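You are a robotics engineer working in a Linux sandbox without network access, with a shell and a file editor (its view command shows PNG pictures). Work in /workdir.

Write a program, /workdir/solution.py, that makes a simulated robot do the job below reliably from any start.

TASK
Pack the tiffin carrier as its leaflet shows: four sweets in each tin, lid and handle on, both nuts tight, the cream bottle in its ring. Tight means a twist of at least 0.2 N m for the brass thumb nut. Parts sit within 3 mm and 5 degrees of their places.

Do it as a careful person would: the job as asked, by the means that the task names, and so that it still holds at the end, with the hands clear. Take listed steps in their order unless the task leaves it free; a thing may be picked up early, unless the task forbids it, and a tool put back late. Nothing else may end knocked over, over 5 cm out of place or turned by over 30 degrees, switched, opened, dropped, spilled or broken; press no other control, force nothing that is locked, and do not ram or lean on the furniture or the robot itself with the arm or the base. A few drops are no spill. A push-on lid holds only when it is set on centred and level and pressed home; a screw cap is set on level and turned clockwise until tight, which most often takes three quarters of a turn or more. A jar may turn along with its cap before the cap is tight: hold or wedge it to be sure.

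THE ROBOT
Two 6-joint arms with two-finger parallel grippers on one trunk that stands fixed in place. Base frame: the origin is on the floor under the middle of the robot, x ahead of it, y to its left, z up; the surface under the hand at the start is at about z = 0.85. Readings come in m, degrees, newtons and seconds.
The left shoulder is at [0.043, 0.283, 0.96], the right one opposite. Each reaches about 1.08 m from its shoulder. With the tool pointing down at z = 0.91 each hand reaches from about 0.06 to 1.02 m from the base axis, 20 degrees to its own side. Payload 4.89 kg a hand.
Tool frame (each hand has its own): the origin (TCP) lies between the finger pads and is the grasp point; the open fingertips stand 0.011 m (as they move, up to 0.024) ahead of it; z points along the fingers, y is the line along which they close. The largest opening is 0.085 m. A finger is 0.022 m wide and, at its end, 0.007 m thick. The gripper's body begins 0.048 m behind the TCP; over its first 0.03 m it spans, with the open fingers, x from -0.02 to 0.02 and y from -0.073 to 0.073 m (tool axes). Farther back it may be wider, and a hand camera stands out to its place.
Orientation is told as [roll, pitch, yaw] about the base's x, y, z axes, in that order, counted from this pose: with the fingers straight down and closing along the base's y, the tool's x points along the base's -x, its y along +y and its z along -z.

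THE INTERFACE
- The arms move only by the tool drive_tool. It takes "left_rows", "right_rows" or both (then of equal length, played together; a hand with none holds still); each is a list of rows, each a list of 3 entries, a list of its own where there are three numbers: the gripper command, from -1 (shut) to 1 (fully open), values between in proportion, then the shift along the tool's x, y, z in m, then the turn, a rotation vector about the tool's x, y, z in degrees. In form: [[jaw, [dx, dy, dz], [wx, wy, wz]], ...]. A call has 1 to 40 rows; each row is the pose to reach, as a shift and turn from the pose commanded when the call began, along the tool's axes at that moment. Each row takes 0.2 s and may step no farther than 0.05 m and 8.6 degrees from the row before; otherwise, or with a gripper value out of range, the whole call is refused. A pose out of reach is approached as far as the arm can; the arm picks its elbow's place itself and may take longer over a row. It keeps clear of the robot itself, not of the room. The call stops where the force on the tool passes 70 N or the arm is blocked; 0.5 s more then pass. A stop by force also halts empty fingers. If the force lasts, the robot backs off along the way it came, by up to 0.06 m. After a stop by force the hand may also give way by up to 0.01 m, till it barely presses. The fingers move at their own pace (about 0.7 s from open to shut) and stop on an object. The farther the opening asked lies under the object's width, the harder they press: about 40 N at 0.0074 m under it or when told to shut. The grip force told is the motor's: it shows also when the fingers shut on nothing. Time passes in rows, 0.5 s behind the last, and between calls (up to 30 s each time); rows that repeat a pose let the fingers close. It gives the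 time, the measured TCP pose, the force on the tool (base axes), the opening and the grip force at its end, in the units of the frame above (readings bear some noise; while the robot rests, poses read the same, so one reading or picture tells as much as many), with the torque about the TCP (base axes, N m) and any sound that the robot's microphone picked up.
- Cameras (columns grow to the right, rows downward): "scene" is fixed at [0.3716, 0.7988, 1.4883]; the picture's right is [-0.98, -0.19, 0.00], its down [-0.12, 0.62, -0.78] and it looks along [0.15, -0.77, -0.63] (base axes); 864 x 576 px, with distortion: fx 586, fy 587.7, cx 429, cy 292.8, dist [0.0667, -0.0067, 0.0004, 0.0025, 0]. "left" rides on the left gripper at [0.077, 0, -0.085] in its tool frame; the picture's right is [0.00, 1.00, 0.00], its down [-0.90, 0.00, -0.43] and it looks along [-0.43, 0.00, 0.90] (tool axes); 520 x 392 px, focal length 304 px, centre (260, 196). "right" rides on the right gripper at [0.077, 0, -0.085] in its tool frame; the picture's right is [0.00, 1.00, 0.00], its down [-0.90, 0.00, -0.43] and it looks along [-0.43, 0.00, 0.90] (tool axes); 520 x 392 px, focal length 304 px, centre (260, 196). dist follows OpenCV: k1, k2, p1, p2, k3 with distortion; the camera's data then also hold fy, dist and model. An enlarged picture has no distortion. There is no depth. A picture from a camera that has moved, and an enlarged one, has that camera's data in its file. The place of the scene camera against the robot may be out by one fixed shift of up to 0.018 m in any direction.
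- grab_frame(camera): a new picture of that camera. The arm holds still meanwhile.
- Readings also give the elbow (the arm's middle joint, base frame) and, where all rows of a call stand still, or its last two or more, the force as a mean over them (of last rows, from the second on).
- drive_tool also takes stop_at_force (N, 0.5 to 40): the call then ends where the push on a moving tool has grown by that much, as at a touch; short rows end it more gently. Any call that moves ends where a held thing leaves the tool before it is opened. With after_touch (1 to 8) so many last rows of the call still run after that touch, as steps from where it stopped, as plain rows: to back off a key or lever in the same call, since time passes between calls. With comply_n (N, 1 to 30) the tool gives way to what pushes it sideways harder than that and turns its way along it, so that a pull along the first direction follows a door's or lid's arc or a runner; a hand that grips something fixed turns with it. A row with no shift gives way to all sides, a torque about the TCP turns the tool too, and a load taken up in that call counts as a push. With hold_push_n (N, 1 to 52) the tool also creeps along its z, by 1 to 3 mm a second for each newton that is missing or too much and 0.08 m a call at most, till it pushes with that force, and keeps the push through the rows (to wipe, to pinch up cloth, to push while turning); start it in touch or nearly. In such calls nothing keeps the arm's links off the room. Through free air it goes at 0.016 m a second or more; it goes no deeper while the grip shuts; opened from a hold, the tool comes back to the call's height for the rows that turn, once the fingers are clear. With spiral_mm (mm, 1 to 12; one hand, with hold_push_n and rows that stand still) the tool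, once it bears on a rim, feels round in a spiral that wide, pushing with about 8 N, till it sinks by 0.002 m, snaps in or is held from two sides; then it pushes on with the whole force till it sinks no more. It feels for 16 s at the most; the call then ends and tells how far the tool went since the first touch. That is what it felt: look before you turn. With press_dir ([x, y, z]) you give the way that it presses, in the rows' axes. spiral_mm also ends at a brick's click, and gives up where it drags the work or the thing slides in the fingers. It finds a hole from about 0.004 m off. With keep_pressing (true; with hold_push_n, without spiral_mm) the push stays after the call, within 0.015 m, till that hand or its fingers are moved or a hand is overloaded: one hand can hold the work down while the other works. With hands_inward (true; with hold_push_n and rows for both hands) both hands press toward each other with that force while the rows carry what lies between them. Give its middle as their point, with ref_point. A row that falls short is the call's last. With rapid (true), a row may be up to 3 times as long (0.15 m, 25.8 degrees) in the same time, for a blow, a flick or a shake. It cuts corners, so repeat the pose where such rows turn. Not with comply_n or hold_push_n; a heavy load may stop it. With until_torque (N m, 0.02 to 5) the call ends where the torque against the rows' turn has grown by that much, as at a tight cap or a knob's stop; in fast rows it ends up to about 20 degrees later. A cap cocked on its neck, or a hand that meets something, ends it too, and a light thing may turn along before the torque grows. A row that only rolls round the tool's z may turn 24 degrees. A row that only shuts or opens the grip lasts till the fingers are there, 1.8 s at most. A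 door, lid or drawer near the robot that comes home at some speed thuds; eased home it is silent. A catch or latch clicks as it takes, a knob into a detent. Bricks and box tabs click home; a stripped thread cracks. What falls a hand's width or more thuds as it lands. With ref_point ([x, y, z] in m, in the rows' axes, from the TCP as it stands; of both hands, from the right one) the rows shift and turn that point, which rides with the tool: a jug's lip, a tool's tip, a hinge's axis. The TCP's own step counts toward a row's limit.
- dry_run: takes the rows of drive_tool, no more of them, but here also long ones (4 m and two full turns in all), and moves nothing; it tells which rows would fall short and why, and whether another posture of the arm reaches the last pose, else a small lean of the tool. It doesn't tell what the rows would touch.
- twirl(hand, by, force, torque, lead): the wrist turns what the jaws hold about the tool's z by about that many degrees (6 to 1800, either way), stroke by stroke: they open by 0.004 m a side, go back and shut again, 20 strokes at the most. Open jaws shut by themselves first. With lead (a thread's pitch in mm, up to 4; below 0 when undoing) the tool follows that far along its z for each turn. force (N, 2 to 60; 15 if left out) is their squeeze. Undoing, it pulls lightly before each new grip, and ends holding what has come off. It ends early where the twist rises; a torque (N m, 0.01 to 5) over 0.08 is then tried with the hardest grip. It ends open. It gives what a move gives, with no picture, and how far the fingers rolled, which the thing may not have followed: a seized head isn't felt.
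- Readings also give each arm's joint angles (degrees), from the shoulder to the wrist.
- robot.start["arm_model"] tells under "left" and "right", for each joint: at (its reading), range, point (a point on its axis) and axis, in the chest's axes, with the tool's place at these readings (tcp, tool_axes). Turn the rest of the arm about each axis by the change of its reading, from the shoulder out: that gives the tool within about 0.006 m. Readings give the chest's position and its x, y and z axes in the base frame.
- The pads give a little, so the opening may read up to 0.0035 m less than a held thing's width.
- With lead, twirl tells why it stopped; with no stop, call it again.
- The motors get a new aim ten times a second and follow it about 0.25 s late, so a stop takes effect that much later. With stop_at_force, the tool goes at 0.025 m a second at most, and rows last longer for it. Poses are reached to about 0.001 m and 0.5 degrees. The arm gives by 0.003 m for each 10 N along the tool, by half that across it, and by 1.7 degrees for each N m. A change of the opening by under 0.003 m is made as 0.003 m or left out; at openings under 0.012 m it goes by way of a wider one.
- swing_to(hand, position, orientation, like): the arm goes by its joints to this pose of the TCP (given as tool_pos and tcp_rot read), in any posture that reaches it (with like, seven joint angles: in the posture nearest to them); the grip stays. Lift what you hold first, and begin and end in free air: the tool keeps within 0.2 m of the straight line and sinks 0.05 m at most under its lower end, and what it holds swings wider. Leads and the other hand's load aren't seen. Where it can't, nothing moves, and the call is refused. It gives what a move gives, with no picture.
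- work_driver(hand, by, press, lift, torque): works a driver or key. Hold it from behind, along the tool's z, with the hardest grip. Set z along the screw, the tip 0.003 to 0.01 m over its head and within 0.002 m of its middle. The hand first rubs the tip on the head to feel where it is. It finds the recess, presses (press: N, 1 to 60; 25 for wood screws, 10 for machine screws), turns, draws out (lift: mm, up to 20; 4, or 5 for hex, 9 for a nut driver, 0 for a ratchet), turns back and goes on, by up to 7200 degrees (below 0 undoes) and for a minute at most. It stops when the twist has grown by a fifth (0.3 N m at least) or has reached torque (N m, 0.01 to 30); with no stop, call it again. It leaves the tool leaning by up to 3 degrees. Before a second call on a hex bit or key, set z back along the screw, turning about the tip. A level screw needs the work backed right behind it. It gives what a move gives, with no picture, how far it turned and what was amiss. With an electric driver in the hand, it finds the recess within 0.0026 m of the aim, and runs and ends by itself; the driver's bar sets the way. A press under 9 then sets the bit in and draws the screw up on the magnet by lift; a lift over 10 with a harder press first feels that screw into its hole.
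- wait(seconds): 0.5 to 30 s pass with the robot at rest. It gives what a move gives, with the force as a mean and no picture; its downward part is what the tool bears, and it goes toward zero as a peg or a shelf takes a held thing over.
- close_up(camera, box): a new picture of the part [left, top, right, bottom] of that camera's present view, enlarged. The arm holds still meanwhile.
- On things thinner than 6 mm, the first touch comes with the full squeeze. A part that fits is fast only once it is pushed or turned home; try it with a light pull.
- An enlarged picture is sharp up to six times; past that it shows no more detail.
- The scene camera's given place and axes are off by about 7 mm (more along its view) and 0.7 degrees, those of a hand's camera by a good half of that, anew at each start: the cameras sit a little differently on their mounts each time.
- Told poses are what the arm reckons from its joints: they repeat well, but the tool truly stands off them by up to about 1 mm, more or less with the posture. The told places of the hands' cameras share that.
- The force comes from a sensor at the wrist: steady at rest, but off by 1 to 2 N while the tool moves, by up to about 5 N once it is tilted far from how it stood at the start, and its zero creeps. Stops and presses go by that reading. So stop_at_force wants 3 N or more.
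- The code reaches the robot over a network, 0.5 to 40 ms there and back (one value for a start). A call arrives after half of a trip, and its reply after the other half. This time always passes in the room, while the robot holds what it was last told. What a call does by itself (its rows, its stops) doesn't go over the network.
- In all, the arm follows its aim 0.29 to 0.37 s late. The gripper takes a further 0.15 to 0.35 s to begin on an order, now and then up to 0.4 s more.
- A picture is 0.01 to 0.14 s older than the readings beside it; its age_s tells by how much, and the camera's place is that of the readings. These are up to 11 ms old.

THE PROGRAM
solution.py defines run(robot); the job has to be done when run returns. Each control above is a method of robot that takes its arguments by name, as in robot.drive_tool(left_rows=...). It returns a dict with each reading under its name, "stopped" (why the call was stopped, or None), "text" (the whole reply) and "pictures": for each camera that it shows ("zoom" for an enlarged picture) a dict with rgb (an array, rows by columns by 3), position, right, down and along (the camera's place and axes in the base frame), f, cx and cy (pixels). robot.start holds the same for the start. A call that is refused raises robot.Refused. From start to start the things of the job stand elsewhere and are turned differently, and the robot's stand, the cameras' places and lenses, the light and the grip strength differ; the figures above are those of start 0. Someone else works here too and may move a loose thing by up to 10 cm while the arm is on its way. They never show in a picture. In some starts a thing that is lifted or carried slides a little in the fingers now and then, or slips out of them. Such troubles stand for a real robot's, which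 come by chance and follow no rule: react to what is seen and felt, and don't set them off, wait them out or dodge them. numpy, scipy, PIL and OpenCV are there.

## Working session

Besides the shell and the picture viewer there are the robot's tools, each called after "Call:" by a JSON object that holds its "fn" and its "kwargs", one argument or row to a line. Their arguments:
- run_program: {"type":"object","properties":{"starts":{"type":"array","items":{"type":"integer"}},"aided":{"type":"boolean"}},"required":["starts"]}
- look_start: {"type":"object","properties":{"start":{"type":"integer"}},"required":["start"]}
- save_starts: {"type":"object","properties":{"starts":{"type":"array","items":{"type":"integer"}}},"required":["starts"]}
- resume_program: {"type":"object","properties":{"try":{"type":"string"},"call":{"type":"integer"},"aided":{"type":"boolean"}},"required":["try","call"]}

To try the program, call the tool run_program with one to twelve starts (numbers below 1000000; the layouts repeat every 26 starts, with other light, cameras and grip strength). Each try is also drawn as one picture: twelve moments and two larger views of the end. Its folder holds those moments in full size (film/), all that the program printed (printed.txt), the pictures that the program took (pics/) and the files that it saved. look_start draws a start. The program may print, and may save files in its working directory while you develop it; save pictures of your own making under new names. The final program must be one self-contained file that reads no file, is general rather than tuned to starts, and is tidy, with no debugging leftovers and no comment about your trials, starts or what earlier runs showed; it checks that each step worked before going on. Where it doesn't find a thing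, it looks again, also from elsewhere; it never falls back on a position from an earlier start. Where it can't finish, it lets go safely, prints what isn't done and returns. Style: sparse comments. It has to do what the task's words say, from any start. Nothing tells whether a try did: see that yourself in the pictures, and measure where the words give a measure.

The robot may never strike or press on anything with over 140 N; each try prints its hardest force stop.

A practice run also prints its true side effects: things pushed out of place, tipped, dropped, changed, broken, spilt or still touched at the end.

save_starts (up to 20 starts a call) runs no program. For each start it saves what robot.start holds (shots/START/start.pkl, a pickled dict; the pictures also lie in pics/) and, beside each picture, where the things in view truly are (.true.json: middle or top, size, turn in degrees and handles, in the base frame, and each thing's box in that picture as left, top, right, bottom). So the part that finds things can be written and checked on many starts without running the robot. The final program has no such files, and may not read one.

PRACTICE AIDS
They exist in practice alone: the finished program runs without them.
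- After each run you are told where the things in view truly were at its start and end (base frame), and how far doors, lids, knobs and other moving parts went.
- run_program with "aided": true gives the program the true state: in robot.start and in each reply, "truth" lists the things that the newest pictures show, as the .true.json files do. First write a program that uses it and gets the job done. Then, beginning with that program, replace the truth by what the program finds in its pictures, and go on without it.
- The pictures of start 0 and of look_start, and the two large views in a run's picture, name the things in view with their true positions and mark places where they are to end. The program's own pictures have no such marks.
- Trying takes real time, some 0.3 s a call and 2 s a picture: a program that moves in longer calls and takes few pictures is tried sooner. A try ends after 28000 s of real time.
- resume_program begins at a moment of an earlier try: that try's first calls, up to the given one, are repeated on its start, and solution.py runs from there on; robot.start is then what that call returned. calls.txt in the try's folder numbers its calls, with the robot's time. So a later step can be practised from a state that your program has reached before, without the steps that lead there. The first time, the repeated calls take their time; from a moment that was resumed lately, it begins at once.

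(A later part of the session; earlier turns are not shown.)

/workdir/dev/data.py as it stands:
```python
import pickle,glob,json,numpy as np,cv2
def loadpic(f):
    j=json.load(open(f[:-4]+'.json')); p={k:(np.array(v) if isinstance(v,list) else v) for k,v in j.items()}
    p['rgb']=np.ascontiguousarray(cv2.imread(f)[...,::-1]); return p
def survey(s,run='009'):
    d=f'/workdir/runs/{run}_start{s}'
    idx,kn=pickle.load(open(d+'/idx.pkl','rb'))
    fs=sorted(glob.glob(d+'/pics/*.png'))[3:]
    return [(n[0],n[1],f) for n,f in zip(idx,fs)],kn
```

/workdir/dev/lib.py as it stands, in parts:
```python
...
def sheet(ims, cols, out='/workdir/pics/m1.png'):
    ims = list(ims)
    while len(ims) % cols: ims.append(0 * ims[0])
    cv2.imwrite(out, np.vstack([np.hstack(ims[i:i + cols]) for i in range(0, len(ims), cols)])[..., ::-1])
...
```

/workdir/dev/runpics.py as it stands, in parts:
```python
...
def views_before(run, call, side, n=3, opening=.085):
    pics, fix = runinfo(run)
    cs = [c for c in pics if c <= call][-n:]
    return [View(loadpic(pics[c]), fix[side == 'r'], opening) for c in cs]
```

```bash
cd /workdir; sed -n 1,270p src/50_job.py
```

```text
# ---------------------------------------------------------------- handling

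DETOUR = 100
PATIENCE = 14
SNUG, TIGHT = 0.1, (0.3, 0.25, 0.22)
NUDGES = [0, 0] + [1.1 * MM * heading(yaw) for yaw in (0, 180, 60, 240, 120, 300)]


def all_round(pose, step=5):
    return [pose.spun(yaw) for yaw in range(0, 360, step)]


class Handler(Cell):
    """Finds, takes and sets down loose things."""

    def __init__(self, robot):
        super().__init__(robot)
        self.refused = robot.Refused

    def tightness(self, arm, pose, opening, obstacles):
        """A penalty for lack of room, at this pose and on the way up from it."""
        low = pose(corners(gripper_boxes(opening)))
        if (low[:, 2] < np.where(self.board.inset(low) > -2 * MM, BOARD, TABLE) + 2.5 * MM).any():
            return np.inf
        least = ROOMY
        starts = [pose, pose.backed(0.04)] if tilt_of(-pose.axis) > 2 else [pose]
        for rise, start in itertools.product(np.arange(0, self.carrier.height + 0.03 - pose.p[2], 0.025), starts):
            least = min(least, arm.clearance(start.raised(rise), opening, obstacles))
            if least < 1.2 * MM:
                return np.inf
        return 12 * np.log(ROOMY / least)

    def best_seat(self, arm, load, hold, seats, rise):
        """Of the poses (in base axes) that the load may take, the one that suits the arm best, with its cost."""
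        obstacles, to_tool = self.obstacles(seats[0].p), load.pose.inverse()
        options = [(arm.effort((seat @ to_tool).raised(rise)) + arm.effort(seat @ to_tool) / 4, seat) for seat in seats]
        return cheapest(options, lambda seat: self.tightness(arm, seat @ to_tool, self.release_opening(load.kind, hold), obstacles),
                        lambda seat: arm.manages(seat @ to_tool))

    @staticmethod
    def release_opening(kind, hold):
        return hold.width + (5 if kind.small else 12) * MM

    def best_hold(self, arm, thing, seats, rise):
        obstacles = self.obstacles(thing.middle, without=thing)

        def penalty(hold):
            tight = self.tightness(arm, hold.pose, hold.open, obstacles)
            if thing.kind.small or tight == np.inf:
                return tight
            load = Thing(thing.kind, hold.pose.inverse() @ thing.pose)
            return tight + min(self.best_seat(arm, load, hold, seats, rise)[0], DETOUR)

        options = [(hold.cost + arm.effort(hold.pose.backed(0.05)), hold) for hold in thing.kind.holds(thing.pose)]
        cost, hold = cheapest(options, penalty, lambda hold: arm.manages(hold.pose))
        if thing.kind.small:
            cost += min(DETOUR, *(arm.effort(Pose(seat.p + (rise + 0.03) * UP, DOWN)) for seat in seats[::len(seats) // 2]))
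        return cost, hold

    def inspect(self, arm, thing):
        """Looks closely at a thing and corrects what is known of it. Returns whether it is there."""
        views = self.circle_round(arm, thing.middle, thing.kind.radius + 25 * MM, without=thing)
        if thing.kind.small:
            found = identify(thing.pose.p, views, self.stances(thing.pose.p), reach=12 * MM)
            thing.kind, thing.pose, thing.score = found.kind, found.pose, found.score
            return thing.score > 0.27
        thing.pose, thing.score = fit_large(thing.kind.shape, thing.pose, views, (4, 4, 2, 2, 2, 5))
        return thing.score > 0.5

    def sure(self, kind):
        return [thing for thing in self.loose if thing.kind is kind and thing.score > LIKELY]

    def candidates(self, kind):
        """What to take, as (thing, kind): things of this kind, else what crowds them, else things that may be of it."""
        sure = sorted(self.sure(kind), key=lambda thing: thing.pose.tilt - 20 * thing.score)
        crowd = [(min(norm((thing.middle - other.middle) * LEVEL) for other in sure), thing)
                 for thing in self.loose if sure and thing.kind.small and thing.kind is not kind and thing.score > LIKELY]
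        doubtful = [thing for thing in self.loose if kind.small and thing.score <= LIKELY]
        doubtful.sort(key=lambda thing: -thing.score - 0.1 * (thing.kind is kind))
        return ([(thing, kind) for thing in sure]
                + [(thing, thing.kind) for distance, thing in sorted(crowd, key=lambda entry: entry[0]) if distance < 0.1]
                + [(thing, kind) for thing in doubtful[:6]])

    def seek(self, candidates, seats, rise):
        """The first candidate that proves to be of its kind and can be taken, with the arm and the hold for it."""
        for thing, kind in candidates:
            plans = [(self.best_hold(arm, thing, seats, rise)[0], arm) for arm in self.arms]
            cost, arm = min(plans, key=lambda plan: plan[0])
            if cost == np.inf:
                arm = self.nearer_arm(thing.middle)
            expected = thing.score > LIKELY
            if expected and not kind.soft:
                self.carrier.measure(self.sight_carrier(arm))
            if not self.inspect(arm, thing):
                self.loose.remove(thing)
                if expected:
                    raise Trouble(f'the {kind.name} is no longer there')
            elif thing.kind is kind:
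                for taker in sorted(self.arms, key=lambda each: self.best_hold(each, thing, seats, rise)[0] - 25 * (each is arm)):
                    self.park(taker.other)
                    hold = self.best_hold(taker, thing, seats, rise)[1]
                    if hold:
                        return taker, thing, hold
        raise Trouble('the next part was not found where it can be taken')

    def nearer_arm(self, point):
        return min(self.arms, key=lambda arm: norm(arm.base - point) + 0.05 * arm.parked)

    def sight_carrier(self, arm, count=3):
        top = self.carrier.top_pose
        target = vec(*top.p[:2], (top.p[2] + BOARD + ROD_TOP) / 2)
        views = []
        for back, side in ((0.13, 0.09), (0.06, 0), (0.13, -0.09))[::3 - count or 1]:
            if self.view_from(arm, target, vec(target[0] - back, target[1] + side * arm.sign, self.carrier.height + 0.17)):
                views.append(arm.look_at(target, 0.115))
        return views

    def close_in(self, arm, thing, hold):
        """Brings the open fingers round a thing, aiming by a last look. Returns where the thing was seen."""
        kind = thing.kind
        self.go(arm, hold.pose.backed(0.04), hold.open)
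        view = arm.look_at(thing.middle, kind.radius + 12 * MM)
        if kind.small:
            found = best_guess(kind, [(thing.pose, 1, (1.5, 1.5, 0.3, 0.3, 0.3, 0.3))], [view], lattice(4 * MM))
            pose, there = found.pose, found.score > 0.14
        else:
            pose, share = fit(kind.shape, thing.pose, [view], (1.5, 1.5, 0.5, 0.3, 0.3, 1), (3, 1.5, 0.8))
            there = share > 0.4
        if not there:
            raise Trouble(f'the {kind.name} is no longer there')
        goal = pose @ thing.pose.inverse() @ hold.pose
        if goal.backed(0.04).gap(arm.pose)[0] > 0.8 * MM:
            arm.move(goal.backed(0.03))
        if arm.touch(goal) and goal.gap(arm.pose)[0] > 3 * MM:
            arm.move(goal.backed(0.04))
            raise Trouble(f'the fingers met something at the {kind.name}')
        return pose

    def pick(self, arm, thing, hold):
        kind, pose = thing.kind, self.close_in(arm, thing, hold)
        self.loose.remove(thing)
        arm.take(kind, pose, hold)
        arm.move(arm.lowered_to_reach(arm.aim.raised(0.06), arm.aim.p[2] + 0.02), step=0.02)
        arm.regard_load()

    def let_go(self, arm):
        """Opens the fingers a little and draws them back. Returns the thing as it was left."""
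        thing = Thing(arm.load.kind, arm.pose @ arm.load.pose)
        arm.grip(max(self.release_opening(thing.kind, arm.hold), arm.opening + 4 * MM))
        arm.load = None
        arm.move(arm.aim.backed(0.04), step=0.015)
        return thing

    def free_spots(self, arm, radius):
        cells = GRID[::5, ::5].reshape(-1, 3) + BOARD * UP
        cells = cells[self.board.inset(cells) > 75 * MM]
        taken = np.vstack([self.carrier.body] + [thing.body for thing in self.loose])
        space = cKDTree(taken[:, :2]).query(cells[:, :2])[0] - radius
        merit = np.minimum(space, 0.05) - 0.08 * norm(cells - self.board.pose(vec(-0.05, -0.05 * arm.sign, 0)))
        spots = []
        for k in np.argsort(-merit):
            if space[k] > 8 * MM and all(norm(cells[k] - spot) > 0.05 for spot in spots) and len(spots) < 6:
                spots.append(cells[k])
        return spots

    def resting_places(self, arm):
        """Lists of poses for the load: upright on a free spot, else lying ready to be stood up, else as it was found."""
        kind, stances = arm.load.kind, [[UP]]
        if kind.small:
            stances += [[turn(heading(yaw) * tilt) @ UP for yaw in range(0, 360, 30)] for tilt in range(5, kind.steady + 1, 5)]
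            stances += [[turn(vec(tilt, 0, 0)) @ UP for tilt in (slope, -slope)] for slope in (86, 94, 100)]
        for axes, lift, spot in itertools.product(stances, (0, 3 * MM, 6 * MM), self.free_spots(arm, kind.radius)):
            poses = [Pose(spot + UP * (lift + (kind.shape.depth(axis) if kind.small else 0)), turn(lean_of(axis))) for axis in axes]
            yield [q for pose in poses for q in all_round(pose, 15)]
        yield [arm.origin]

    def set_aside(self, arm):
        seats = (self.best_seat(arm, arm.load, arm.hold, poses, 0.05)[1] for poses in self.resting_places(arm))
        seat = next(filter(None, seats), None)
        if seat is None:
            raise Trouble(f'there is no room to set the {arm.load.kind.name} down')
        self.go(arm, (seat @ arm.load.pose.inverse()).raised(0.03))
        with contextlib.suppress(Trouble):
            arm.regard_load()
        self.lower_load(arm, seat @ arm.load.pose.inverse())

    def lower_load(self, arm, tool):
        """Lowers the load, straight through this pose of the tool, until something bears it, and lets go."""
        bottom = tool(arm.load.body)[:, 2].min()
        arm.touch(tool.raised(min(BOARD - bottom, 0) - MM), step=3 * MM)
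        self.loose.append(self.let_go(arm))

    def empty_hands(self):
        for arm in self.arms:
            if arm.load and not arm.empty():
                self.set_aside(arm)
            arm.load = None


# ---------------------------------------------------------------- the job

class Packer(Handler):
    def next_step(self):
        """The part that the leaflet asks for next, the poses it may end in, the height to come from and how to put it there."""
        carrier = self.carrier
        count = len(carrier.layers) - 1
        if carrier.free_slots:
            return carrier.filling, all_round(self.slot_pose(carrier.free_slots[0])), 45 * MM, self.put_sweet
        if count < 5:
            kind = (TINS + [COVER, YOKE])[count]
            return kind, all_round(carrier.pose.raised(kind.seat), 180), ROD_TOP + 8 * MM - kind.eyelet - kind.seat, self.put_layer
        if carrier.bare_rods:
            seats = [q for side in carrier.bare_rods for q in all_round(self.nut_pose(side), 15)]
            return THUMB_NUT, seats, 15 * MM, self.put_nut
        return CREAM, all_round(self.bottle_pose(), 15), 35 * MM, self.put_bottle

    def slot_pose(self, slot):
        return self.carrier.top_pose @ Pose(vec(*slot, 9) * MM + UP * self.carrier.filling.shape.height / 2)

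    def nut_pose(self, side):
        return self.carrier.pose @ Pose([side * ROD, 0, ROD_TOP + NUT.height / 2])

    def bottle_pose(self):
        return self.carrier.pose @ Pose(vec(0, 92.3, 7.5) * MM + UP * BOTTLE.height / 2)

    def advance(self):
        """Packs the next part, or brings it or whatever lies in its way to a better place."""
        if not self.carrier.bare_rods and not self.carrier.tight:
            return self.tighten_nuts()
        kind, seats, rise, _ = self.next_step()
        strays = [thing for thing in self.loose if thing.score > POSSIBLE and self.carrier.carries(thing)]
        if strays and not self.inspect(self.nearer_arm(strays[0].middle), strays[0]):
            return self.loose.remove(strays[0])
        arm, thing, hold = self.seek([(stray, stray.kind) for stray in strays[:1]] or self.candidates(kind), seats, rise)
        self.pick(arm, thing, hold)
        _, seats, rise, put = self.next_step()
        ready = thing.kind is kind and not (kind.small and (thing.pose.tilt > 4 or not arm.holds_squarely()))
        seat = self.best_seat(arm, arm.load, hold, seats, rise)[1] if ready and not strays else None
        if seat is None:
            self.set_aside(arm)
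        else:
            put(arm, seat, rise)

    def recover(self):
        """Empties the hands and looks everything over again; a part that is missed may have landed in its place."""
        self.empty_hands()
        self.survey()
        kind, arm = self.next_step()[0], self.nearer_arm(self.carrier.pose.p)
        if self.carrier.top.kind is YOKE:
            self.check_nuts(arm)
        if len(self.sure(kind)) < len(self.carrier.free_slots):
            self.check_sweets(arm, SLOTS)
        if not self.sure(kind):
            with contextlib.suppress(Trouble):
                if kind is CREAM:
                    self.check_bottle(arm)
                elif not kind.small:
                    self.check_layer(arm, kind)

    def missing(self):
        carrier = self.carrier
        layers = (TINS + [COVER, YOKE])[len(carrier.layers) - 1:]
        sweets = len(carrier.free_slots) + 4 * sum(kind in TINS for kind in layers)
        return ([kind.name for kind in layers] + ['sweet'] * sweets + ['nut'] * len(carrier.bare_rods)
                + ['tightening'] * (not carrier.tight) + [CREAM.name] * (carrier.bottle is None))

    def work(self):
        """Goes on as long as the job gets nearer to its end."""
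```

```bash
cd /workdir; sed -n 271,520p src/50_job.py
```

```text
        fewest, stalled, unsure = np.inf, 0, True
        while self.missing() and stalled < PATIENCE:
            try:
                if not all(arm.calibrated for arm in self.arms):
                    self.prepare()
                if unsure:
                    self.recover()
                unsure = False
                if self.missing():
                    self.advance()
            except (Trouble, self.refused) as trouble:
                print('Looking again:', trouble)
                unsure = True
            stalled = 0 if len(self.missing()) < fewest else stalled + 1
            fewest = min(fewest, len(self.missing()))

    def retire(self):
        with contextlib.suppress(Trouble, self.refused):
            self.empty_hands()
        for arm in self.arms:
            with contextlib.suppress(Trouble, self.refused):
                if arm.load:
                    self.lower_load(arm, arm.aim)
            with contextlib.suppress(Trouble, self.refused):
                self.park(arm)

    def guide(self, arm, seat):
        """A function that gives the tool's pose for the load at a height over its seat, as both were last seen."""
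        local = self.carrier.pose.inverse() @ seat
        return lambda height, shift=0: (self.carrier.pose @ local).raised(height).shifted(shift) @ arm.load.pose.inverse()

    def put_layer(self, arm, seat, rise):
        carrier, kind, tool = self.carrier, arm.load.kind, self.guide(arm, seat)
        self.go(arm, arm.lowered_to_reach(tool(rise + 20 * MM), tool(rise).p[2]))
        for shift in NUDGES:
            arm.regard_load()
            view = arm.look_at(carrier.pose(UP * 0.12), 0.15)
            if view.sees(carrier.top_pose(carrier.outline().table[:, :3])).mean() > 0.12:
                carrier.measure([view], (1, 1, 0.3, 0.1, 0.1, 0.3), 0.3)
            arm.move(tool(rise, shift))
            if not arm.touch(tool(rise - 17 * MM, shift), step=2 * MM):
                break
            arm.move(tool(rise, shift))
        else:
            raise Trouble(f'the {kind.name} does not go on the rods')
        for shift in NUDGES[:2] + NUDGES:
            if not arm.touch(tool(-6 * MM, shift), force=5):
                raise Trouble(f'nothing bears the {kind.name}')
            if arm.pose.p[2] > tool(2 * MM).p[2]:
                arm.regard_load()
            height = (arm.pose @ arm.load.pose).p[2] - seat.p[2]
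            if height < 2 * MM:
                break
            arm.move(tool(height + 2 * MM, shift))
        if height > 10 * MM:
            raise Trouble(f'the {kind.name} sticks on the rods')
        self.let_go(arm)
        self.check_layer(arm, kind)

    def check_layer(self, arm, kind):
        """Counts a layer as packed if it is seen on its seat, and else as loose."""
        carrier, views = self.carrier, self.sight_carrier(arm)
        seat = carrier.pose.raised(kind.seat)
        pose, share = fit(kind.shape, seat, views, (2, 2, 3, 2, 2, 2), (5, 2.5, 1.2))
        if share < 0.45:
            raise Trouble(f'the {kind.name} is not on the carrier')
        if abs(pose.p[2] - seat.p[2]) > 2.5 * MM or pose.tilt > 2.5:
            self.loose.append(Thing(kind, pose))
        else:
            carrier.layers.append(Thing(kind, carrier.pose.inverse() @ pose))
            carrier.sweets = {}
            carrier.measure(views)

    def put_sweet(self, arm, seat, rise):
        carrier, kind = self.carrier, arm.load.kind
        local = carrier.top_pose.inverse() @ seat

        def tool(height):
            return (carrier.top_pose @ local).raised(height) @ arm.load.pose.inverse()

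        self.go(arm, arm.lowered_to_reach(tool(0).at_height(carrier.height + 0.05), tool(rise).p[2]))
        for height in (25 * MM, 12 * MM):
            arm.regard_load()
            carrier.measure([arm.look_at(carrier.top_pose(UP * 0.03), 0.08)], (2, 2, 0.3, 0.1, 0.1, 1))
            arm.move(tool(height), step=0.03)
        arm.touch(tool(0.5 * MM), step=2 * MM)
        self.let_go(arm)
        carrier.sweets[carrier.free_slots[0]] = Thing(kind, local)
        self.check_sweets(arm, list(carrier.sweets))

    def ring_filled(self, slot, views):
        seat = self.slot_pose(slot)
        found = best_guess(self.carrier.filling, [(seat, 1, (2, 2, 1.5, 5, 5, 0.1))], views, lattice(4 * MM))
        centred = norm((found.pose.p - seat.p) * LEVEL) < 3 * MM and found.pose.tilt < 7
        return found.score > POSSIBLE and centred and topped(found, views)

    def check_sweets(self, arm, slots):
        """Notes which of these rings hold an upright sweet. If one does not, looks for a sweet adrift in the tin."""
        carrier, views = self.carrier, []
        kind, target = carrier.filling, carrier.top_pose(UP * 0.025)
        for eyes in (((0.02, 0.04), (0.08, -0.04)), ((0.02, -0.05), (0.08, 0.05))):
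            for back, side in eyes:
                if self.view_from(arm, target, vec(target[0] - back, target[1] - side * arm.sign, carrier.height + 0.12)):
                    views.append(arm.look_at(target, 0.07))
            carrier.measure(views, (2, 2, 0.5, 0.2, 0.2, 1))
            carrier.sweets = {slot: Thing(kind, carrier.top_pose.inverse() @ self.slot_pose(slot))
                              for slot in slots if self.ring_filled(slot, views)}
            if len(carrier.sweets) == len(slots):
                return
        views = [view.without(carrier.top_pose(sweet.body) for sweet in carrier.sweets.values()) for view in views]
        spots = [self.slot_pose(slot).p for slot in carrier.free_slots + [(0, 0)]]
        found = [identify(spot, views, self.stances(spot), [kind], 16 * MM) for spot in spots]
        found = [thing for thing in found if thing.score > POSSIBLE and (thing.pose.tilt > 13 or topped(thing, views))]
        self.loose += sorted(found, key=lambda thing: -thing.score)[:1]

    @staticmethod
    def enters(arm, tool):
        """Lowers a nut onto its rod, feeling for the hole if need be. Returns whether it came to rest on the thread."""
        arm.move(tool(4 * MM))
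        met, entered = arm.touch(tool(-13 * MM), force=8, step=1.5 * MM), tool(-5.5 * MM).p[2]
        if met and arm.pose.p[2] > entered:
            arm.feel_for_hole()
        return met and arm.pose.p[2] < entered

    def put_nut(self, arm, seat, rise):
        """Runs a nut down until it nearly bears; tightened alone, it would lever the lid up."""
        carrier, tool = self.carrier, self.guide(arm, seat)
        side = int(np.sign(carrier.pose.local(seat.p)[0]))
        self.go(arm, arm.lowered_to_reach(tool(0.05), tool(rise).p[2]))
        for _ in range(4):
            arm.regard_load()
            carrier.measure([arm.look_at(carrier.pose(vec(side * 0.04, 0, 0.17)), 0.11)], (2, 2, 0.3, 0.1, 0.1, 1), 0.3)
            arm.move(arm.lowered_to_reach(tool(rise + 10 * MM), tool(rise).p[2]))
            arm.regard_load()
            view = arm.look_at(carrier.pose(vec(side * ROD, 0, 0.17)), 0.025)
            carrier.pose, _ = fit(rods_outline(165, [side]), carrier.pose, [view], (1, 1, 0.2, 0.01, 0.01, 0.01), (3, 1.5, 1))
            if self.enters(arm, tool):
                break
            arm.move(arm.lowered_to_reach(tool(0.05), tool(rise).p[2]))
        else:
            raise Trouble('the nut does not go on the rod')
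        arm.twirl(1700, SNUG)
        self.let_go(arm)
        carrier.nuts[side] = Thing(THUMB_NUT, Pose([side * ROD, 0, NUT_SEAT + NUT.height / 2]))
        self.check_nuts(arm)
        if side not in carrier.nuts:
            raise Trouble('the nut is not on its rod')

    def check_nuts(self, arm):
        """Notes which rods bear a nut, and how high it sits."""
        carrier, views = self.carrier, self.sight_carrier(arm)
        carrier.measure(views, (4, 4, 1.5, 1, 1, 5))
        for side in (1, -1):
            guess = self.nut_pose(side).raised(NUT_SEAT - ROD_TOP), 1, (1.5, 1.5, 3, 1, 1, 0.1)
            found = best_guess(THUMB_NUT, [guess], views, np.outer(np.arange(-4, 9, 2) * MM, UP))
            carrier.nuts[side] = Thing(THUMB_NUT, carrier.pose.inverse() @ found.pose)
            if found.score < 0.2:
                del carrier.nuts[side]
                carrier.tight = False

    def close_in_on_nut(self, arm, side, lean):
        """Brings the open fingers round a nut on its rod, with the hand leaning outwards."""
        nut = Thing(THUMB_NUT, Pose(self.carrier.pose(self.carrier.nuts[side].pose.p)))
        across = self.carrier.pose.R[:, 1] * side
        approach = turn(across * lean) @ -UP
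        closings = [across] if lean else map(heading, range(0, 360, 10))
        holds = [Hold(pinch(nut.pose.p, closing, approach, (8 if lean else 3) * MM, 27 * MM), 27, 11, 0, 0) for closing in closings]
        self.close_in(arm, nut, min(holds, key=lambda hold: arm.effort(hold.pose.backed(0.05))))

    @contextlib.contextmanager
    def steadied(self, arm, side):
        """Keeps the carrier from turning, with the fingers loosely round one nut."""
        self.close_in_on_nut(arm, side, 45)
        arm.grip(30.5 * MM)
        arm.move(arm.aim.shifted(self.carrier.pose.R[:, 1] * side * 2 * MM))
        arm.steadying = True
        try:
            yield
        finally:
            arm.steadying = False
            arm.grip(38 * MM)
            arm.move(arm.aim.backed(0.04), step=0.015)

    def turn_nut(self, side, angle, torques):
        """Returns whether the nut resisted one of these torques; weak fingers slip before they reach the higher ones."""
        arm = max(self.arms, key=lambda arm: arm.sign * side * self.carrier.pose.R[1, 0])
        with self.steadied(arm.other, -side):
            self.close_in_on_nut(arm, side, 0)
            met = any(arm.twirl(angle, torque) for torque in torques)
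            arm.move(arm.aim.backed(0.04), step=0.015)
        self.check_nuts(arm)
        return met

    def tighten_nuts(self):
        """Tightens the nuts in turn, gently at first, until both have held twice; one may ease the other."""
        carrier, firm = self.carrier, 0
        order = sorted(carrier.nuts, key=lambda side: -carrier.nuts[side].pose.p[2])
        for (angle, torques), side in zip([(1700, [SNUG])] * 2 + [(120, TIGHT)] * 8, itertools.cycle(order)):
            firm = firm + 1 if self.turn_nut(side, angle, torques) and torques is TIGHT else 0
            if firm == 4 or carrier.bare_rods:
                break
        gaps = [nut.pose.p[2] - NUT.height / 2 - NUT_SEAT for nut in carrier.nuts.values()]
        carrier.tight = firm >= len(gaps) == 2 and max(gaps) < 2.5 * MM and carrier.top.pose.tilt < 2.5
        if not carrier.tight:
            raise Trouble('the nuts are not tight')

    def put_bottle(self, arm, seat, rise):
        carrier, tool = self.carrier, self.guide(arm, seat)
        self.go(arm, arm.lowered_to_reach(tool(0.19), tool(rise).p[2]))
        for height in (rise + 15 * MM, rise):
            arm.regard_load()
            view = arm.look_at(carrier.pose(vec(0, 92.3, 25) * MM), 0.04)
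            carrier.pose, share = fit(Outline(BOTTLE_RING), carrier.pose, [view], (2, 2, 0.3, 0.01, 0.01, 0.01))
            if share < 0.4:
                raise Trouble('the ring is not where it was')
            arm.move(tool(height), step=0.03)
        for shift in NUDGES[1:]:
            arm.move(tool(28 * MM, shift))
            arm.touch(tool(-6 * MM, shift), step=3 * MM)
            if arm.pose.p[2] < tool(6 * MM).p[2]:
                break
        else:
            raise Trouble('the bottle does not go into its ring')
        self.let_go(arm)
        self.check_bottle(arm)

    def check_bottle(self, arm):
        seat = self.bottle_pose()
        found = best_guess(CREAM, [(seat, 1, (2, 2, 3, 3, 3, 0.1))], self.circle_round(arm, seat.p, 0.06), lattice(2 * MM))
        if found.score < 0.2 or norm(found.pose.p - seat.p) > 4 * MM:
            raise Trouble('the bottle is not in its ring')
        self.carrier.bottle = Thing(CREAM, self.carrier.pose.inverse() @ found.pose)


def run(robot):
    packer = Packer(robot)
    packer.work()
    packer.retire()
    missing = collections.Counter(packer.missing())
    print('Not done: ' + ', '.join(f'{count} x {name}' for name, count in missing.items()) if missing else 'The carrier is packed.')
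```

```bash
cd /workdir; grep -h -o "Looking again: .*" runs/0[2-4]*/*/printed.txt runs/0[2-4]*/printed.txt 2>/dev/null | sort | uniq -c | sort -rn | head -40; ls runs | tail -12; cat dev/exp_skip.py; cat dev/build.py
```

```text
     30 Looking again: the next part was not found where it can be taken
     23 Looking again: the coconut pudding has slipped
     14 Looking again: the flower dumpling has slipped
     10 Looking again: the coconut pudding is no longer there
      9 Looking again: the carrier is not where it was
      7 Looking again: there is no room to set the green tin down
      6 Looking again: the thumb nut is no longer there
      6 Looking again: the right arm did not arrive (stopped in row 5 (right hand): the held thing left the tool; the commanded pose is now the measured one)
      6 Looking again: the right arm did not arrive (stopped in row 1 (right hand): the held thing left the tool; the commanded pose is now the measured one)
      5 Looking again: the nuts are not tight
      4 Looking again: the golden yolk sweet is no longer there
      4 Looking again: the flower dumpling is no longer there
      3 Looking again: the left arm did not arrive (stopped in row 5 (left hand): the held thing left the tool; the commanded pose is now the measured one)
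      2 Looking again: the thumb nut has slipped
      2 Looking again: the right arm did not arrive (stopped in row 4 (right hand): the held thing left the tool; the commanded pose is now the measured one)
      2 Looking again: the left arm did not arrive (stopped in row 4 (left hand): the held thing left the tool; the commanded pose is now the measured one)
      1 Looking again: the yellow tin is no longer there
      1 Looking again: the right arm did not arrive (stopped in row 7 (right hand): the held thing left the tool; the commanded pose is now the measured one)
      1 Looking again: the right arm did not arrive (stopped in row 13 (right hand): the held thing left the tool; the commanded pose is now the measured one)
      1 Looking again: the right arm did not arrive (stopped in row 10 (right hand): the held thing left the tool; the commanded pose is now the measured one)
      1 Looking again: the nut is not on its rod
      1 Looking again: the nut does not go on the rod
      1 Looking again: the left arm did not arrive (stopped in row 13 (left hand): the held thing left the tool; the commanded pose is now the measured one)
      1 Looking again: the green tin sticks on the rods
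      1 Looking again: the green tin is no longer there
041_start102
041_start107
041_start114
041_start188
042_start188
042_start206
042_start234
042_start239
042_start243
042_start245
042_start250
042_start254
Carrier.free_slots = property(lambda s: [])
_ol = Carrier.outline
Carrier.outline = lambda s: TIN if s.top.kind in TINS else _ol(s)
MAX_TROUBLES = 3; MAX_STEPS = 14
"""build.py [final] | [resume RUN CALL] [extra file or code ...]"""
import sys, glob, os
a = sys.argv[1:]
s = ''.join(open(f).read() for f in sorted(glob.glob('/workdir/src/*.py')))
if a[:1] != ['final']:
    s += open('/workdir/dev/hooks.py').read()
    if a[:1] == ['resume']:
        s += 'STATE = %r\nCALL0 = %d\n' % (open('/workdir/runs/%s/state_%04d.txt' % (a[1], int(a[2]))).read(), int(a[2])); a = a[3:]
    for x in a: s += (open(x).read() if os.path.exists(x) else x) + '\n'
compile(s, 'solution.py', 'exec')
open('/workdir/solution.py', 'w').write(s); print(len(s.splitlines()), 'lines')
```

```bash
cd /workdir; cat dev/hooks.py; cat dev/state.py; cat dev/runpics.py
```

```text
# ---- development hooks
import pickle as _pk, base64 as _b64, zlib as _zl, io as _io, time as _time, traceback as _tb
_S = dict(calls=0, t=0.0, n=0, log=None, robot=None, truth={}, pic=0)
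def L(*a):
    _S['log'].write('[%d %.0f] ' % (_S['calls'], _S['t']) + ' '.join(str(x) for x in a) + '\n'); _S['log'].flush()
def _f(p): return '(%s t%.1f y%.1f)' % (' '.join('%.1f' % v for v in p.p * 1e3), p.tilt, p.yaw)
_KINDS = {k.name: k for k in SMALL + TINS + [COVER, YOKE, BASE]}
class _P(_pk.Pickler):
    def persistent_id(self, o):
        if o is _S['robot']: return 'robot'
        if isinstance(o, Kind): return o.name
        if isinstance(o, type) and o.__name__ in ('Packer', 'Arm', 'Carrier', 'Thing', 'Pose', 'Board', 'Hold'): return '#' + o.__name__
class _U(_pk.Unpickler):
    def persistent_load(self, i): return _S['robot'] if i == 'robot' else globals()[i[1:]] if i[0] == '#' else _KINDS[i]
def _plain(o):
    if isinstance(o, Kind): return ('K', o.name)
    if o is _S['robot']: return ('R',)
    if type(o).__name__ in ('Packer', 'Arm', 'Carrier', 'Thing', 'Pose', 'Board', 'Hold'): return ('O', type(o).__name__, _plain({k: v for k, v in o.__dict__.items() if k != 'other'}))
    if isinstance(o, collections.Counter): return ('C',)
    if isinstance(o, type): return ('V', None)
    if isinstance(o, dict): return ('D', [(k, _plain(v)) for k, v in o.items()])
    if isinstance(o, list): return ('L', [_plain(v) for v in o])
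    if isinstance(o, np.ndarray): return ('A', o.tolist())
    return ('V', o.item() if isinstance(o, np.generic) else o)
def _rich(o):
    t = o[0]
    if t == 'K': return _KINDS[o[1]]
    if t == 'R': return _S['robot']
    if t == 'C': return collections.Counter()
    if t == 'O':
        x = object.__new__(globals()[o[1]]); x.__dict__.update(_rich(o[2])); return x
    if t == 'D': return {k: _rich(v) for k, v in o[1]}
    if t == 'L': return [_rich(v) for v in o[1]]
    if t == 'A': return np.array(o[1])
    return o[1]
def _overlay(view, items, text):
    s = 260 / view.rgb.shape[0]
    im = cv2.resize(view.rgb, None, fx=s, fy=s, interpolation=cv2.INTER_AREA)
    c = cv2.resize(view.clear, im.shape[1::-1], interpolation=cv2.INTER_NEAREST)
    im[cv2.morphologyEx(c, cv2.MORPH_GRADIENT, np.ones((2, 2))) > 0] = (0, 255, 255)
    for shape, pose in items:
        P, T, N, cue, shown = shape.edges(pose.local(view.camera.p))
        for u in view.project(pose(P[shown])):
            if abs(u).max() < 3000: cv2.circle(im, tuple(np.round(((u + .5) * s - .5) * 16).astype(int)), 12, (255, 0, 0), -1, cv2.LINE_AA, 4)
    cv2.putText(im, text, (2, 12), 0, 0.42, (255, 255, 255), 3); cv2.putText(im, text, (2, 12), 0, 0.42, (200, 0, 0), 1)
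    return im
def _save(views, items, tag):
    ims = [_overlay(v, items, '%d %s' % (_S['calls'], tag)) for v in views[:3]]
    _S['pic'] += 1
    cv2.imwrite('ov_%04d_%04d_%s.jpg' % (_S['calls'], _S['pic'], tag.split()[0]), np.hstack(ims)[..., ::-1], [1, 88])
def _truth(name, p):
    c = [t for t in _S['truth'].get('last', []) if name.split()[0] in t['name']]
    if not c: return ''
    t = min(c, key=lambda t: norm(np.array(t['centre']) - p))
    return 'err %s tilt %s' % (((p - t['centre']) * 1e3).round(1), t['tilt'])
import sys as _sys
_fit, _bg = fit, best_guess
def fit(shape, start, views, *a, **k):
    pose, share = _fit(shape, start, views, *a, **k)
    names = [_sys._getframe(i).f_code.co_name for i in (1, 2, 3)]
    if 'fit_large' in names and a[1:] != ((1.5, 0.8),): return pose, share
    who = [n for n in names if n not in ('fit_large', '<listcomp>')][0]
    if who not in ('best_guess', '__init__'):
        L(' fit', who, _f(pose), 'moved', ((pose.p - start.p) * 1e3).round(1), '%.1f' % start.gap(pose)[1], 'share %.2f' % share)
        if who != 'find': _save(views, [(shape, pose)], '%s %.2f' % (who.strip('<>'), share))
    return pose, share
def best_guess(kind, guesses, views, *a, **k):
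    th = _bg(kind, guesses, views, *a, **k)
    who = _sys._getframe(1).f_code.co_name
    if who != 'identify' and (who != 'ring_filled' or th.score > 0.12):
        who = who.replace('ring_filled', 'check_sweets')
        L(' guess', who, kind.name, _f(th.pose), 'moved', ((th.pose.p - guesses[0][0].p) * 1e3).round(1), 'score %.2f' % th.score, _truth(kind.name, th.pose.p))
        _save([v.patch(th.pose.p, kind.radius + 0.014) for v in views], [(kind.shape, th.pose)], '%s %.2f' % (who, th.score))
    return th
_id = identify
def identify(spot, views, *a, **k):
    th = _id(spot, views, *a, **k)
    who = _sys._getframe(1).f_code.co_name
    if who != 'find_small' or th.score > 0.15: L(' identify', who, th.kind.name, _f(th.pose), 'score %.2f' % th.score, _truth(th.kind.name, th.pose.p) if who != 'find_small' else '')
    if who != 'find_small': _save([v.patch(th.pose.p, th.kind.radius + 0.014) for v in views], [(th.kind.shape, th.pose)], '%s %.2f' % (who, th.score))
    return th
def _trace(cls, name, show=None):
    f = getattr(cls, name)
    def g(self, *a, **k):
        t0 = _time.process_time()
        try: r = f(self, *a, **k)
        except Trouble as e:
            L('trouble in', name, e); raise
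        if show: L(name, show(self, r, *a, **k), 'cpu %.1f' % (_time.process_time() - t0))
        return r
    setattr(cls, name, g)
_trace(Arm, 'touch', lambda s, r, goal, **k: '%s %s left %s F %s T %s' % (s.side, r, ((s.pose.p - goal.p) * 1e3).round(1), s.force.round(1), s.torque.round(2)))
_trace(Arm, 'grip', lambda s, r, o, rows=5: '%s asked %.1f width %.1f squeeze %.1f' % (s.side, o * 1e3, s.width * 1e3, s.squeeze))
_trace(Arm, 'felt', lambda s, r: '%.2f' % r)
_trace(Arm, 'pinch_gently', lambda s, r, o: '%s ask %.1f' % (s.load.kind.name[:3], s.opening * 1e3))
_trace(Arm, 'regard_load', lambda s, r: '%s %s w %.1f sq %.1f' % (s.load.kind.name, _f(s.load.pose), s.width * 1e3, s.squeeze))
_trace(Handler, 'seek', lambda s, r, *a: '%s %s %s hold %s yaw %.0f lean %s' % (r[0].side, r[1].kind.name, _f(r[1].pose), (r[2].pose.p * 1e3).round(0), *[np.round(v) for v in yaw_and_lean(r[2].pose.R)]))
_trace(Handler, 'set_aside', lambda s, r, arm: _f(s.loose[-1].pose))
_trace(Cell, 'survey', lambda s, r: ' | '.join('%s %s' % (k.name[:3], ' '.join('%.0f' % (t.score * 100) + ('/%.0f' % t.pose.tilt) * int(t.pose.tilt > 3) for t in sorted(s.loose, key=lambda t: -t.score) if t.kind is k and t.score > 0.2)) for k in _KINDS.values() if any(t.kind is k for t in s.loose)))
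_trace(Cell, 'calibrate', lambda s, r, arm, tin: '%s %s %s' % (r, (arm.fix[:3] * 1e3).round(1), np.degrees(arm.fix[3:]).round(2)))
_adv = Packer.advance
def _advance(self):
    open('state_%04d.txt' % _S['calls'], 'w').write(_b64.b64encode(_zl.compress(_pk.dumps(_plain(self)))).decode())
    L('=== STEP', self.next_step()[0].name)
    _S['n'] += 1
    if STOP_AT and STOP_AT(self) or _S['n'] > MAX_STEPS: raise SystemExit
    return _adv(self)
Packer.advance = _advance
_print = print
def print(*a):
    _print(*a)
    if a[0] != 'Looking again:': return L('NOTE', *a)
    _S['troubles'] = _S.get('troubles', 0) + 1
    L('TROUBLE ->', a[1])
    if _S['troubles'] > MAX_TROUBLES: raise SystemExit
_run = run
def run(robot):
    _S['robot'] = robot; _S['log'] = open('log.txt', 'w'); _S['calls'] = CALL0
    def note(r):
        if 'time' in r: _S['t'] = r['time']
        if r.get('truth') is not None and r.get('pictures'): _S['truth']['last'] = r['truth'] if isinstance(r['truth'], list) else r['truth']['things']
        return r
    for nm in ('grab_frame', 'close_up', 'drive_tool', 'wait', 'twirl', 'swing_to', 'dry_run', 'work_driver'):
        def wrapf(f, nm=nm):
            def g(**k):
                _S['calls'] += 1
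                r = note(f(**k))
                if nm == 'dry_run' and 'fall short' in r['text']: L('dry', r['text'][:130])
                if nm == 'twirl': L('twirl', k['by'], k.get('torque'), 'rolled', r.get('fingers rolled'), 'strokes', r.get('strokes'), r['stopped'], [(x, r[x]) for x in r if 'sound' in x])
                elif r.get('stopped') and 'stop_at_force' not in k or VERBOSE(k): L(nm, 'stopped:', r.get('stopped'), '|', ' ; '.join(x for x in r['text'].split('\n') if not any(w in x for w in ('joint', 'elbow', 'chest', 'time:', ('left_' if 'right_rows' in k or k.get('hand') == 'right' else 'right_')))) if nm == 'twirl' or VERBOSE(k) else '')
                return r
            return g
        setattr(robot, nm, wrapf(getattr(robot, nm)))
    if STATE:
        state = _rich(_pk.loads(_zl.decompress(_b64.b64decode(STATE))))
        def init(self, robot): self.misses = collections.Counter(); self.__dict__.update(state.__dict__); self.refused = robot.Refused; self.arms[0].other, self.arms[1].other = self.arms[::-1]
        Packer.__init__ = init; Packer.prepare = lambda self: None
        sv = Packer.survey
        def once(self): Packer.survey = sv
        Packer.survey = once
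    try: (EXPERIMENT or _run)(robot)
    except SystemExit: L('exit')
    except Exception:
        L(_tb.format_exc()); print(_tb.format_exc()[-600:])
    L('END')
MAX_STEPS = 45; MAX_TROUBLES = 0; STOP_AT = None; STATE = None; CALL0 = 0; EXPERIMENT = None
def VERBOSE(k): return any(key in k for key in ('until_torque', 'hold_push_n', 'comply_n'))
"""load(run, call): the Packer as it was at that step"""
from lib import *
import base64, zlib
KINDS = {k.name: k for k in SMALL + TINS + [COVER, YOKE, BASE]}
class Fake:
    Refused = KeyError
    def dry_run(s, **k): return {'text': ''}
def load(run, call):
    def rich(o):
        t = o[0]
        if t == 'K': return KINDS[o[1]]
        if t == 'R': return Fake()
        if t == 'C': return collections.Counter()
        if t == 'O':
            x = object.__new__(getattr(S, o[1])); x.__dict__.update(rich(o[2])); return x
        if t == 'D': return {k: rich(v) for k, v in o[1]}
        if t == 'L': return [rich(v) for v in o[1]]
        if t == 'A': return np.array(o[1])
        return o[1]
    p = rich(pickle.loads(zlib.decompress(base64.b64decode(open(f'/workdir/runs/{run}/state_{call:04d}.txt').read()))))
    p.arms[0].other, p.arms[1].other = p.arms[::-1]
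    return p
def show(p):
    for t in p.loose: print(t.kind.name, (t.pose.p * 1e3).round(), 'tilt %.0f score %.2f' % (t.pose.tilt, t.score), 'CARRIED' * int(p.carrier.carries(t)))
    print(p.carrier.pose.p, p.carrier.pose.yaw, p.carrier.free_slots)
if __name__ == '__main__': show(load(sys.argv[1], int(sys.argv[2])))
from lib import *
import re
def runinfo(run):
    d = f'/workdir/runs/{run}'
    calls = [int(l.split()[0]) for l in open(d + '/calls.txt') if 'grab_frame' in l or 'close_up' in l]
    fs = sorted(glob.glob(d + '/pics/*.png'), key=lambda f: int(os.path.basename(f).split('_')[0]))[3:]
    fix = []
    for l in open(d + '/log.txt', errors='replace'):
        m = re.search(r'calibrate True \[(.*?)\] \[(.*?)\]', l)
        if m: fix.append(np.r_[np.array(m[1].split(), float) * MM, np.radians(np.array(m[2].split(), float))])
    return dict(zip(calls, fs)), fix
def views_before(run, call, side, n=3, opening=.085):
    pics, fix = runinfo(run)
    cs = [c for c in pics if c <= call][-n:]
    return [View(loadpic(pics[c]), fix[side == 'r'], opening) for c in cs]
```

```bash
cd /workdir; for f in runs/0[2-4]*/log.txt; do awk -v f=$f '/=== STEP/{step=$0} /seek /{seek=$0} /TROUBLE/ && (/left the tool/||/slipped/){print f, "|", step, "|", substr($0,1,90)}' $f; done | sed 's#runs/##; s#/log.txt##; s/=== STEP//; s/TROUBLE ->//' | grep -v -E "^0(2[0-9]|3[0-2])" | cut -c1-170
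```

```text
033_start130 | [312 344]  thumb nut | [334 372]  the left arm did not arrive (stopped in row 5 (left hand): the held t
034_start135 | [178 160]  coconut pudding | [193 182]  the right arm did not arrive (stopped in row 1 (right hand): the held
034_start140 | [762 878]  lid | [786 907]  the left arm did not arrive (stopped in row 13 (left hand): the held 
034_start149 | [759 999]  thumb nut | [779 1025]  the right arm did not arrive (stopped in row 5 (right hand): the hel
035_start163 | [163 148]  coconut pudding | [179 172]  the coconut pudding has slipped
035_start163 | [436 376]  coconut pudding | [456 403]  the coconut pudding has slipped
035_start167 | [555 660]  flower dumpling | [570 682]  the right arm did not arrive (stopped in row 5 (right hand): the held
035_start170 | [161 147]  coconut pudding | [177 170]  the coconut pudding has slipped
035_start178 | [740 957]  thumb nut | [763 985]  the thumb nut has slipped
036_start179 | [224 228]  coconut pudding | [241 255]  the coconut pudding has slipped
036_start179 | [667 753]  flower dumpling | [683 772]  the flower dumpling has slipped
036_start179 | [781 807]  flower dumpling | [796 853]  the flower dumpling has slipped
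036_start179 | [894 888]  flower dumpling | [912 942]  the flower dumpling has slipped
036_start179 | [1008 979]  flower dumpling | [1025 1032]  the flower dumpling has slipped
036_start179 | [1123 1068]  flower dumpling | [1139 1116]  the flower dumpling has slipped
036_start179 | [1237 1153]  flower dumpling | [1253 1205]  the flower dumpling has slipped
036_start179 | [1349 1242]  flower dumpling | [1366 1295]  the flower dumpling has slipped
036_start186 | [558 640]  flower dumpling | [574 660]  the flower dumpling has slipped
036_start188 | [164 147]  coconut pudding | [179 168]  the coconut pudding has slipped
036_start188 | [332 302]  coconut pudding | [346 319]  the coconut pudding has slipped
036_start188 | [442 352]  coconut pudding | [457 401]  the coconut pudding has slipped
036_start188 | [553 435]  coconut pudding | [568 483]  the coconut pudding has slipped
036_start188 | [662 516]  coconut pudding | [676 563]  the coconut pudding has slipped
036_start188 | [772 597]  coconut pudding | [787 646]  the coconut pudding has slipped
036_start188 | [883 679]  coconut pudding | [898 727]  the coconut pudding has slipped
036_start188 | [992 760]  coconut pudding | [1007 808]  the coconut pudding has slipped
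036_start194 | [275 298]  coconut pudding | [289 317]  the coconut pudding has slipped
036_start194 | [538 570]  golden yolk sweet | [551 587]  the right arm did not arrive (stopped in row 5 (right hand): the held
036_start195 | [679 705]  flower dumpling | [694 725]  the right arm did not arrive (stopped in row 1 (right hand): the held
036_start199 | [768 815]  thumb nut | [787 837]  the right arm did not arrive (stopped in row 4 (right hand): the held
036_start199 | [1217 1575]  thumb nut | [1238 1618]  the right arm did not arrive (stopped in row 13 (right hand): the h
036_start200 | [330 284]  coconut pudding | [345 302]  the coconut pudding has slipped
037_start179 | [226 230]  coconut pudding | [243 257]  the coconut pudding has slipped
037_start179 | [1060 1645]  cream bottle | [1083 1676]  the left arm did not arrive (stopped in row 5 (left hand): the held
037_start206 | [190 184]  coconut pudding | [204 201]  the right arm did not arrive (stopped in row 1 (right hand): the held
037_start206 | [523 496]  golden yolk sweet | [537 519]  the right arm did not arrive (stopped in row 4 (right hand): the held
037_start206 | [889 922]  flower dumpling | [907 945]  the flower dumpling has slipped
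037_start210 | [595 728]  flower dumpling | [610 746]  the right arm did not arrive (stopped in row 1 (right hand): the held
037_start210 | [973 1260]  thumb nut | [1014 1289]  the right arm did not arrive (stopped in row 10 (right hand): the h
042_start245 | [828 956]  flower dumpling | [851 987]  the right arm did not arrive (stopped in row 5 (right hand): the held
042_start245 | [1181 1443]  thumb nut | [1202 1470]  the right arm did not arrive (stopped in row 5 (right hand): the he
042_start254 | [725 859]  lid | [751 889]  the left arm did not arrive (stopped in row 4 (left hand): the held t
```

```bash
cd /workdir; Q=1 python3 dev/lg.py 042_start250 | grep -n -A12 "STEP handle" | cut -c1-200 | head -40; cat dev/ov.py; cat dev/lib.py
```

```text
"""ov.py RUN from to [pattern]: sheet of overlays"""
import sys, glob, cv2, numpy as np, re
run, a, b = sys.argv[1], int(sys.argv[2]), int(sys.argv[3]); pat = sys.argv[4] if len(sys.argv) > 4 else ''
fs = [f for f in sorted(glob.glob(f'/workdir/runs/{run}/ov_*.jpg')) if a <= int(f.split('ov_')[1][:4]) <= b and re.search(pat, f.split('ov_')[1])]
rows, row, W = [], [], 1750
for f in fs:
    im = cv2.imread(f)
    if sum(i.shape[1] for i in row) + im.shape[1] > W: rows.append(row); row = []
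    row.append(im)
rows.append(row); rows = [np.hstack(r) for r in rows[:5]]; w = max(r.shape[1] for r in rows)
cv2.imwrite('/workdir/pics/m1.png', np.vstack([np.pad(r, ((0, 0), (0, w - r.shape[1]), (0, 0))) for r in rows])); print(len(fs))
import glob, os, sys, json, pickle, time
_src = ''.join(open(f).read() for f in sorted(glob.glob('/workdir/src/*.py')))
open('/tmp/sol_mod.py', 'w').write(_src)
sys.path.insert(0, '/tmp')
from sol_mod import *
import sol_mod as S
from data import loadpic, survey
np.set_printoptions(precision=2, suppress=True, linewidth=200)
def overlay(view, items, scale=1, mask=True):
    im = cv2.resize(view.rgb, None, fx=scale, fy=scale, interpolation=cv2.INTER_CUBIC if scale > 1 else cv2.INTER_AREA)
    if mask:
        c = cv2.resize(view.clear, im.shape[1::-1], interpolation=cv2.INTER_NEAREST)
        im[cv2.morphologyEx(c, cv2.MORPH_GRADIENT, np.ones((2, 2))) > 0] = (0, 255, 255)
    for shape, pose in items:
        P, T, N, cue, shown = shape.edges(pose.local(view.camera.p))
        for u in view.project(pose(P[shown])):
            if abs(u).max() < 3000: cv2.circle(im, tuple(np.round(((u + .5) * scale - .5) * 16).astype(int)), 16, (255, 0, 0), -1, cv2.LINE_AA, 4)
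    return im
def label(im, text):
    cv2.putText(im, text, (2, 12), 0, 0.42, (255, 255, 255), 3); cv2.putText(im, text, (2, 12), 0, 0.42, (200, 0, 0), 1); return im
def sheet(ims, cols, out='/workdir/pics/m1.png'):
    ims = list(ims)
    while len(ims) % cols: ims.append(0 * ims[0])
    cv2.imwrite(out, np.vstack([np.hstack(ims[i:i + cols]) for i in range(0, len(ims), cols)])[..., ::-1])
STARTS = [26, 27, 28, 29, 30, 35, 36, 37, 42, 45, 46]
def dataset(s, tags=('sv', 'tile')):
    d = glob.glob(f'/workdir/runs/01[23]_start{s}')[0]
    log, known, fix = pickle.load(open(d + '/idx.pkl', 'rb'))
    fs = sorted(glob.glob(d + '/pics/*.png'))[3:]
    out = {t: [] for t in tags}
    for (tag, side), f in zip(log, fs):
        t = tag.rstrip('0123')
        if t in out:
            v = View(loadpic(f), fix[side], .085); v.side = side; out[t].append(v)
    return out, known
```

```bash
cd /workdir; export OMP_NUM_THREADS=1 OPENBLAS_NUM_THREADS=1; for r in 042_start250 042_start243; do grep -n "STEP handle\|seek .* handle" runs/$r/log.txt | cut -c1-200; done; cd dev; python3 - <<'E'
from runpics import *
ims=[]
for run in ('042_start250','042_start243'):
    l=[x for x in open(f'/workdir/runs/{run}/log.txt') if 'seek' in x and ' handle ' in x][0]
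    call=int(l[1:].split()[0]); side=l.split()[3][0]
    for v in views_before(run,call,side,3): ims.append(cv2.resize(v.rgb,(580,437)))
sheet(ims,3)
E
```

```text
574:[820 1006] === STEP handle
578:[837 1018] seek left handle (435.4 -80.1 857.7 t0.1 y89.9) hold [435. -80. 914.] yaw -90 lean [-0. -0.  0.] cpu 0.6
566:[813 929] === STEP handle
570:[825 940] seek right handle (677.5 -427.8 858.5 t0.2 y94.7) hold [ 677. -428.  914.] yaw -85 lean [ 0. -0.  0.] cpu 0.4
```

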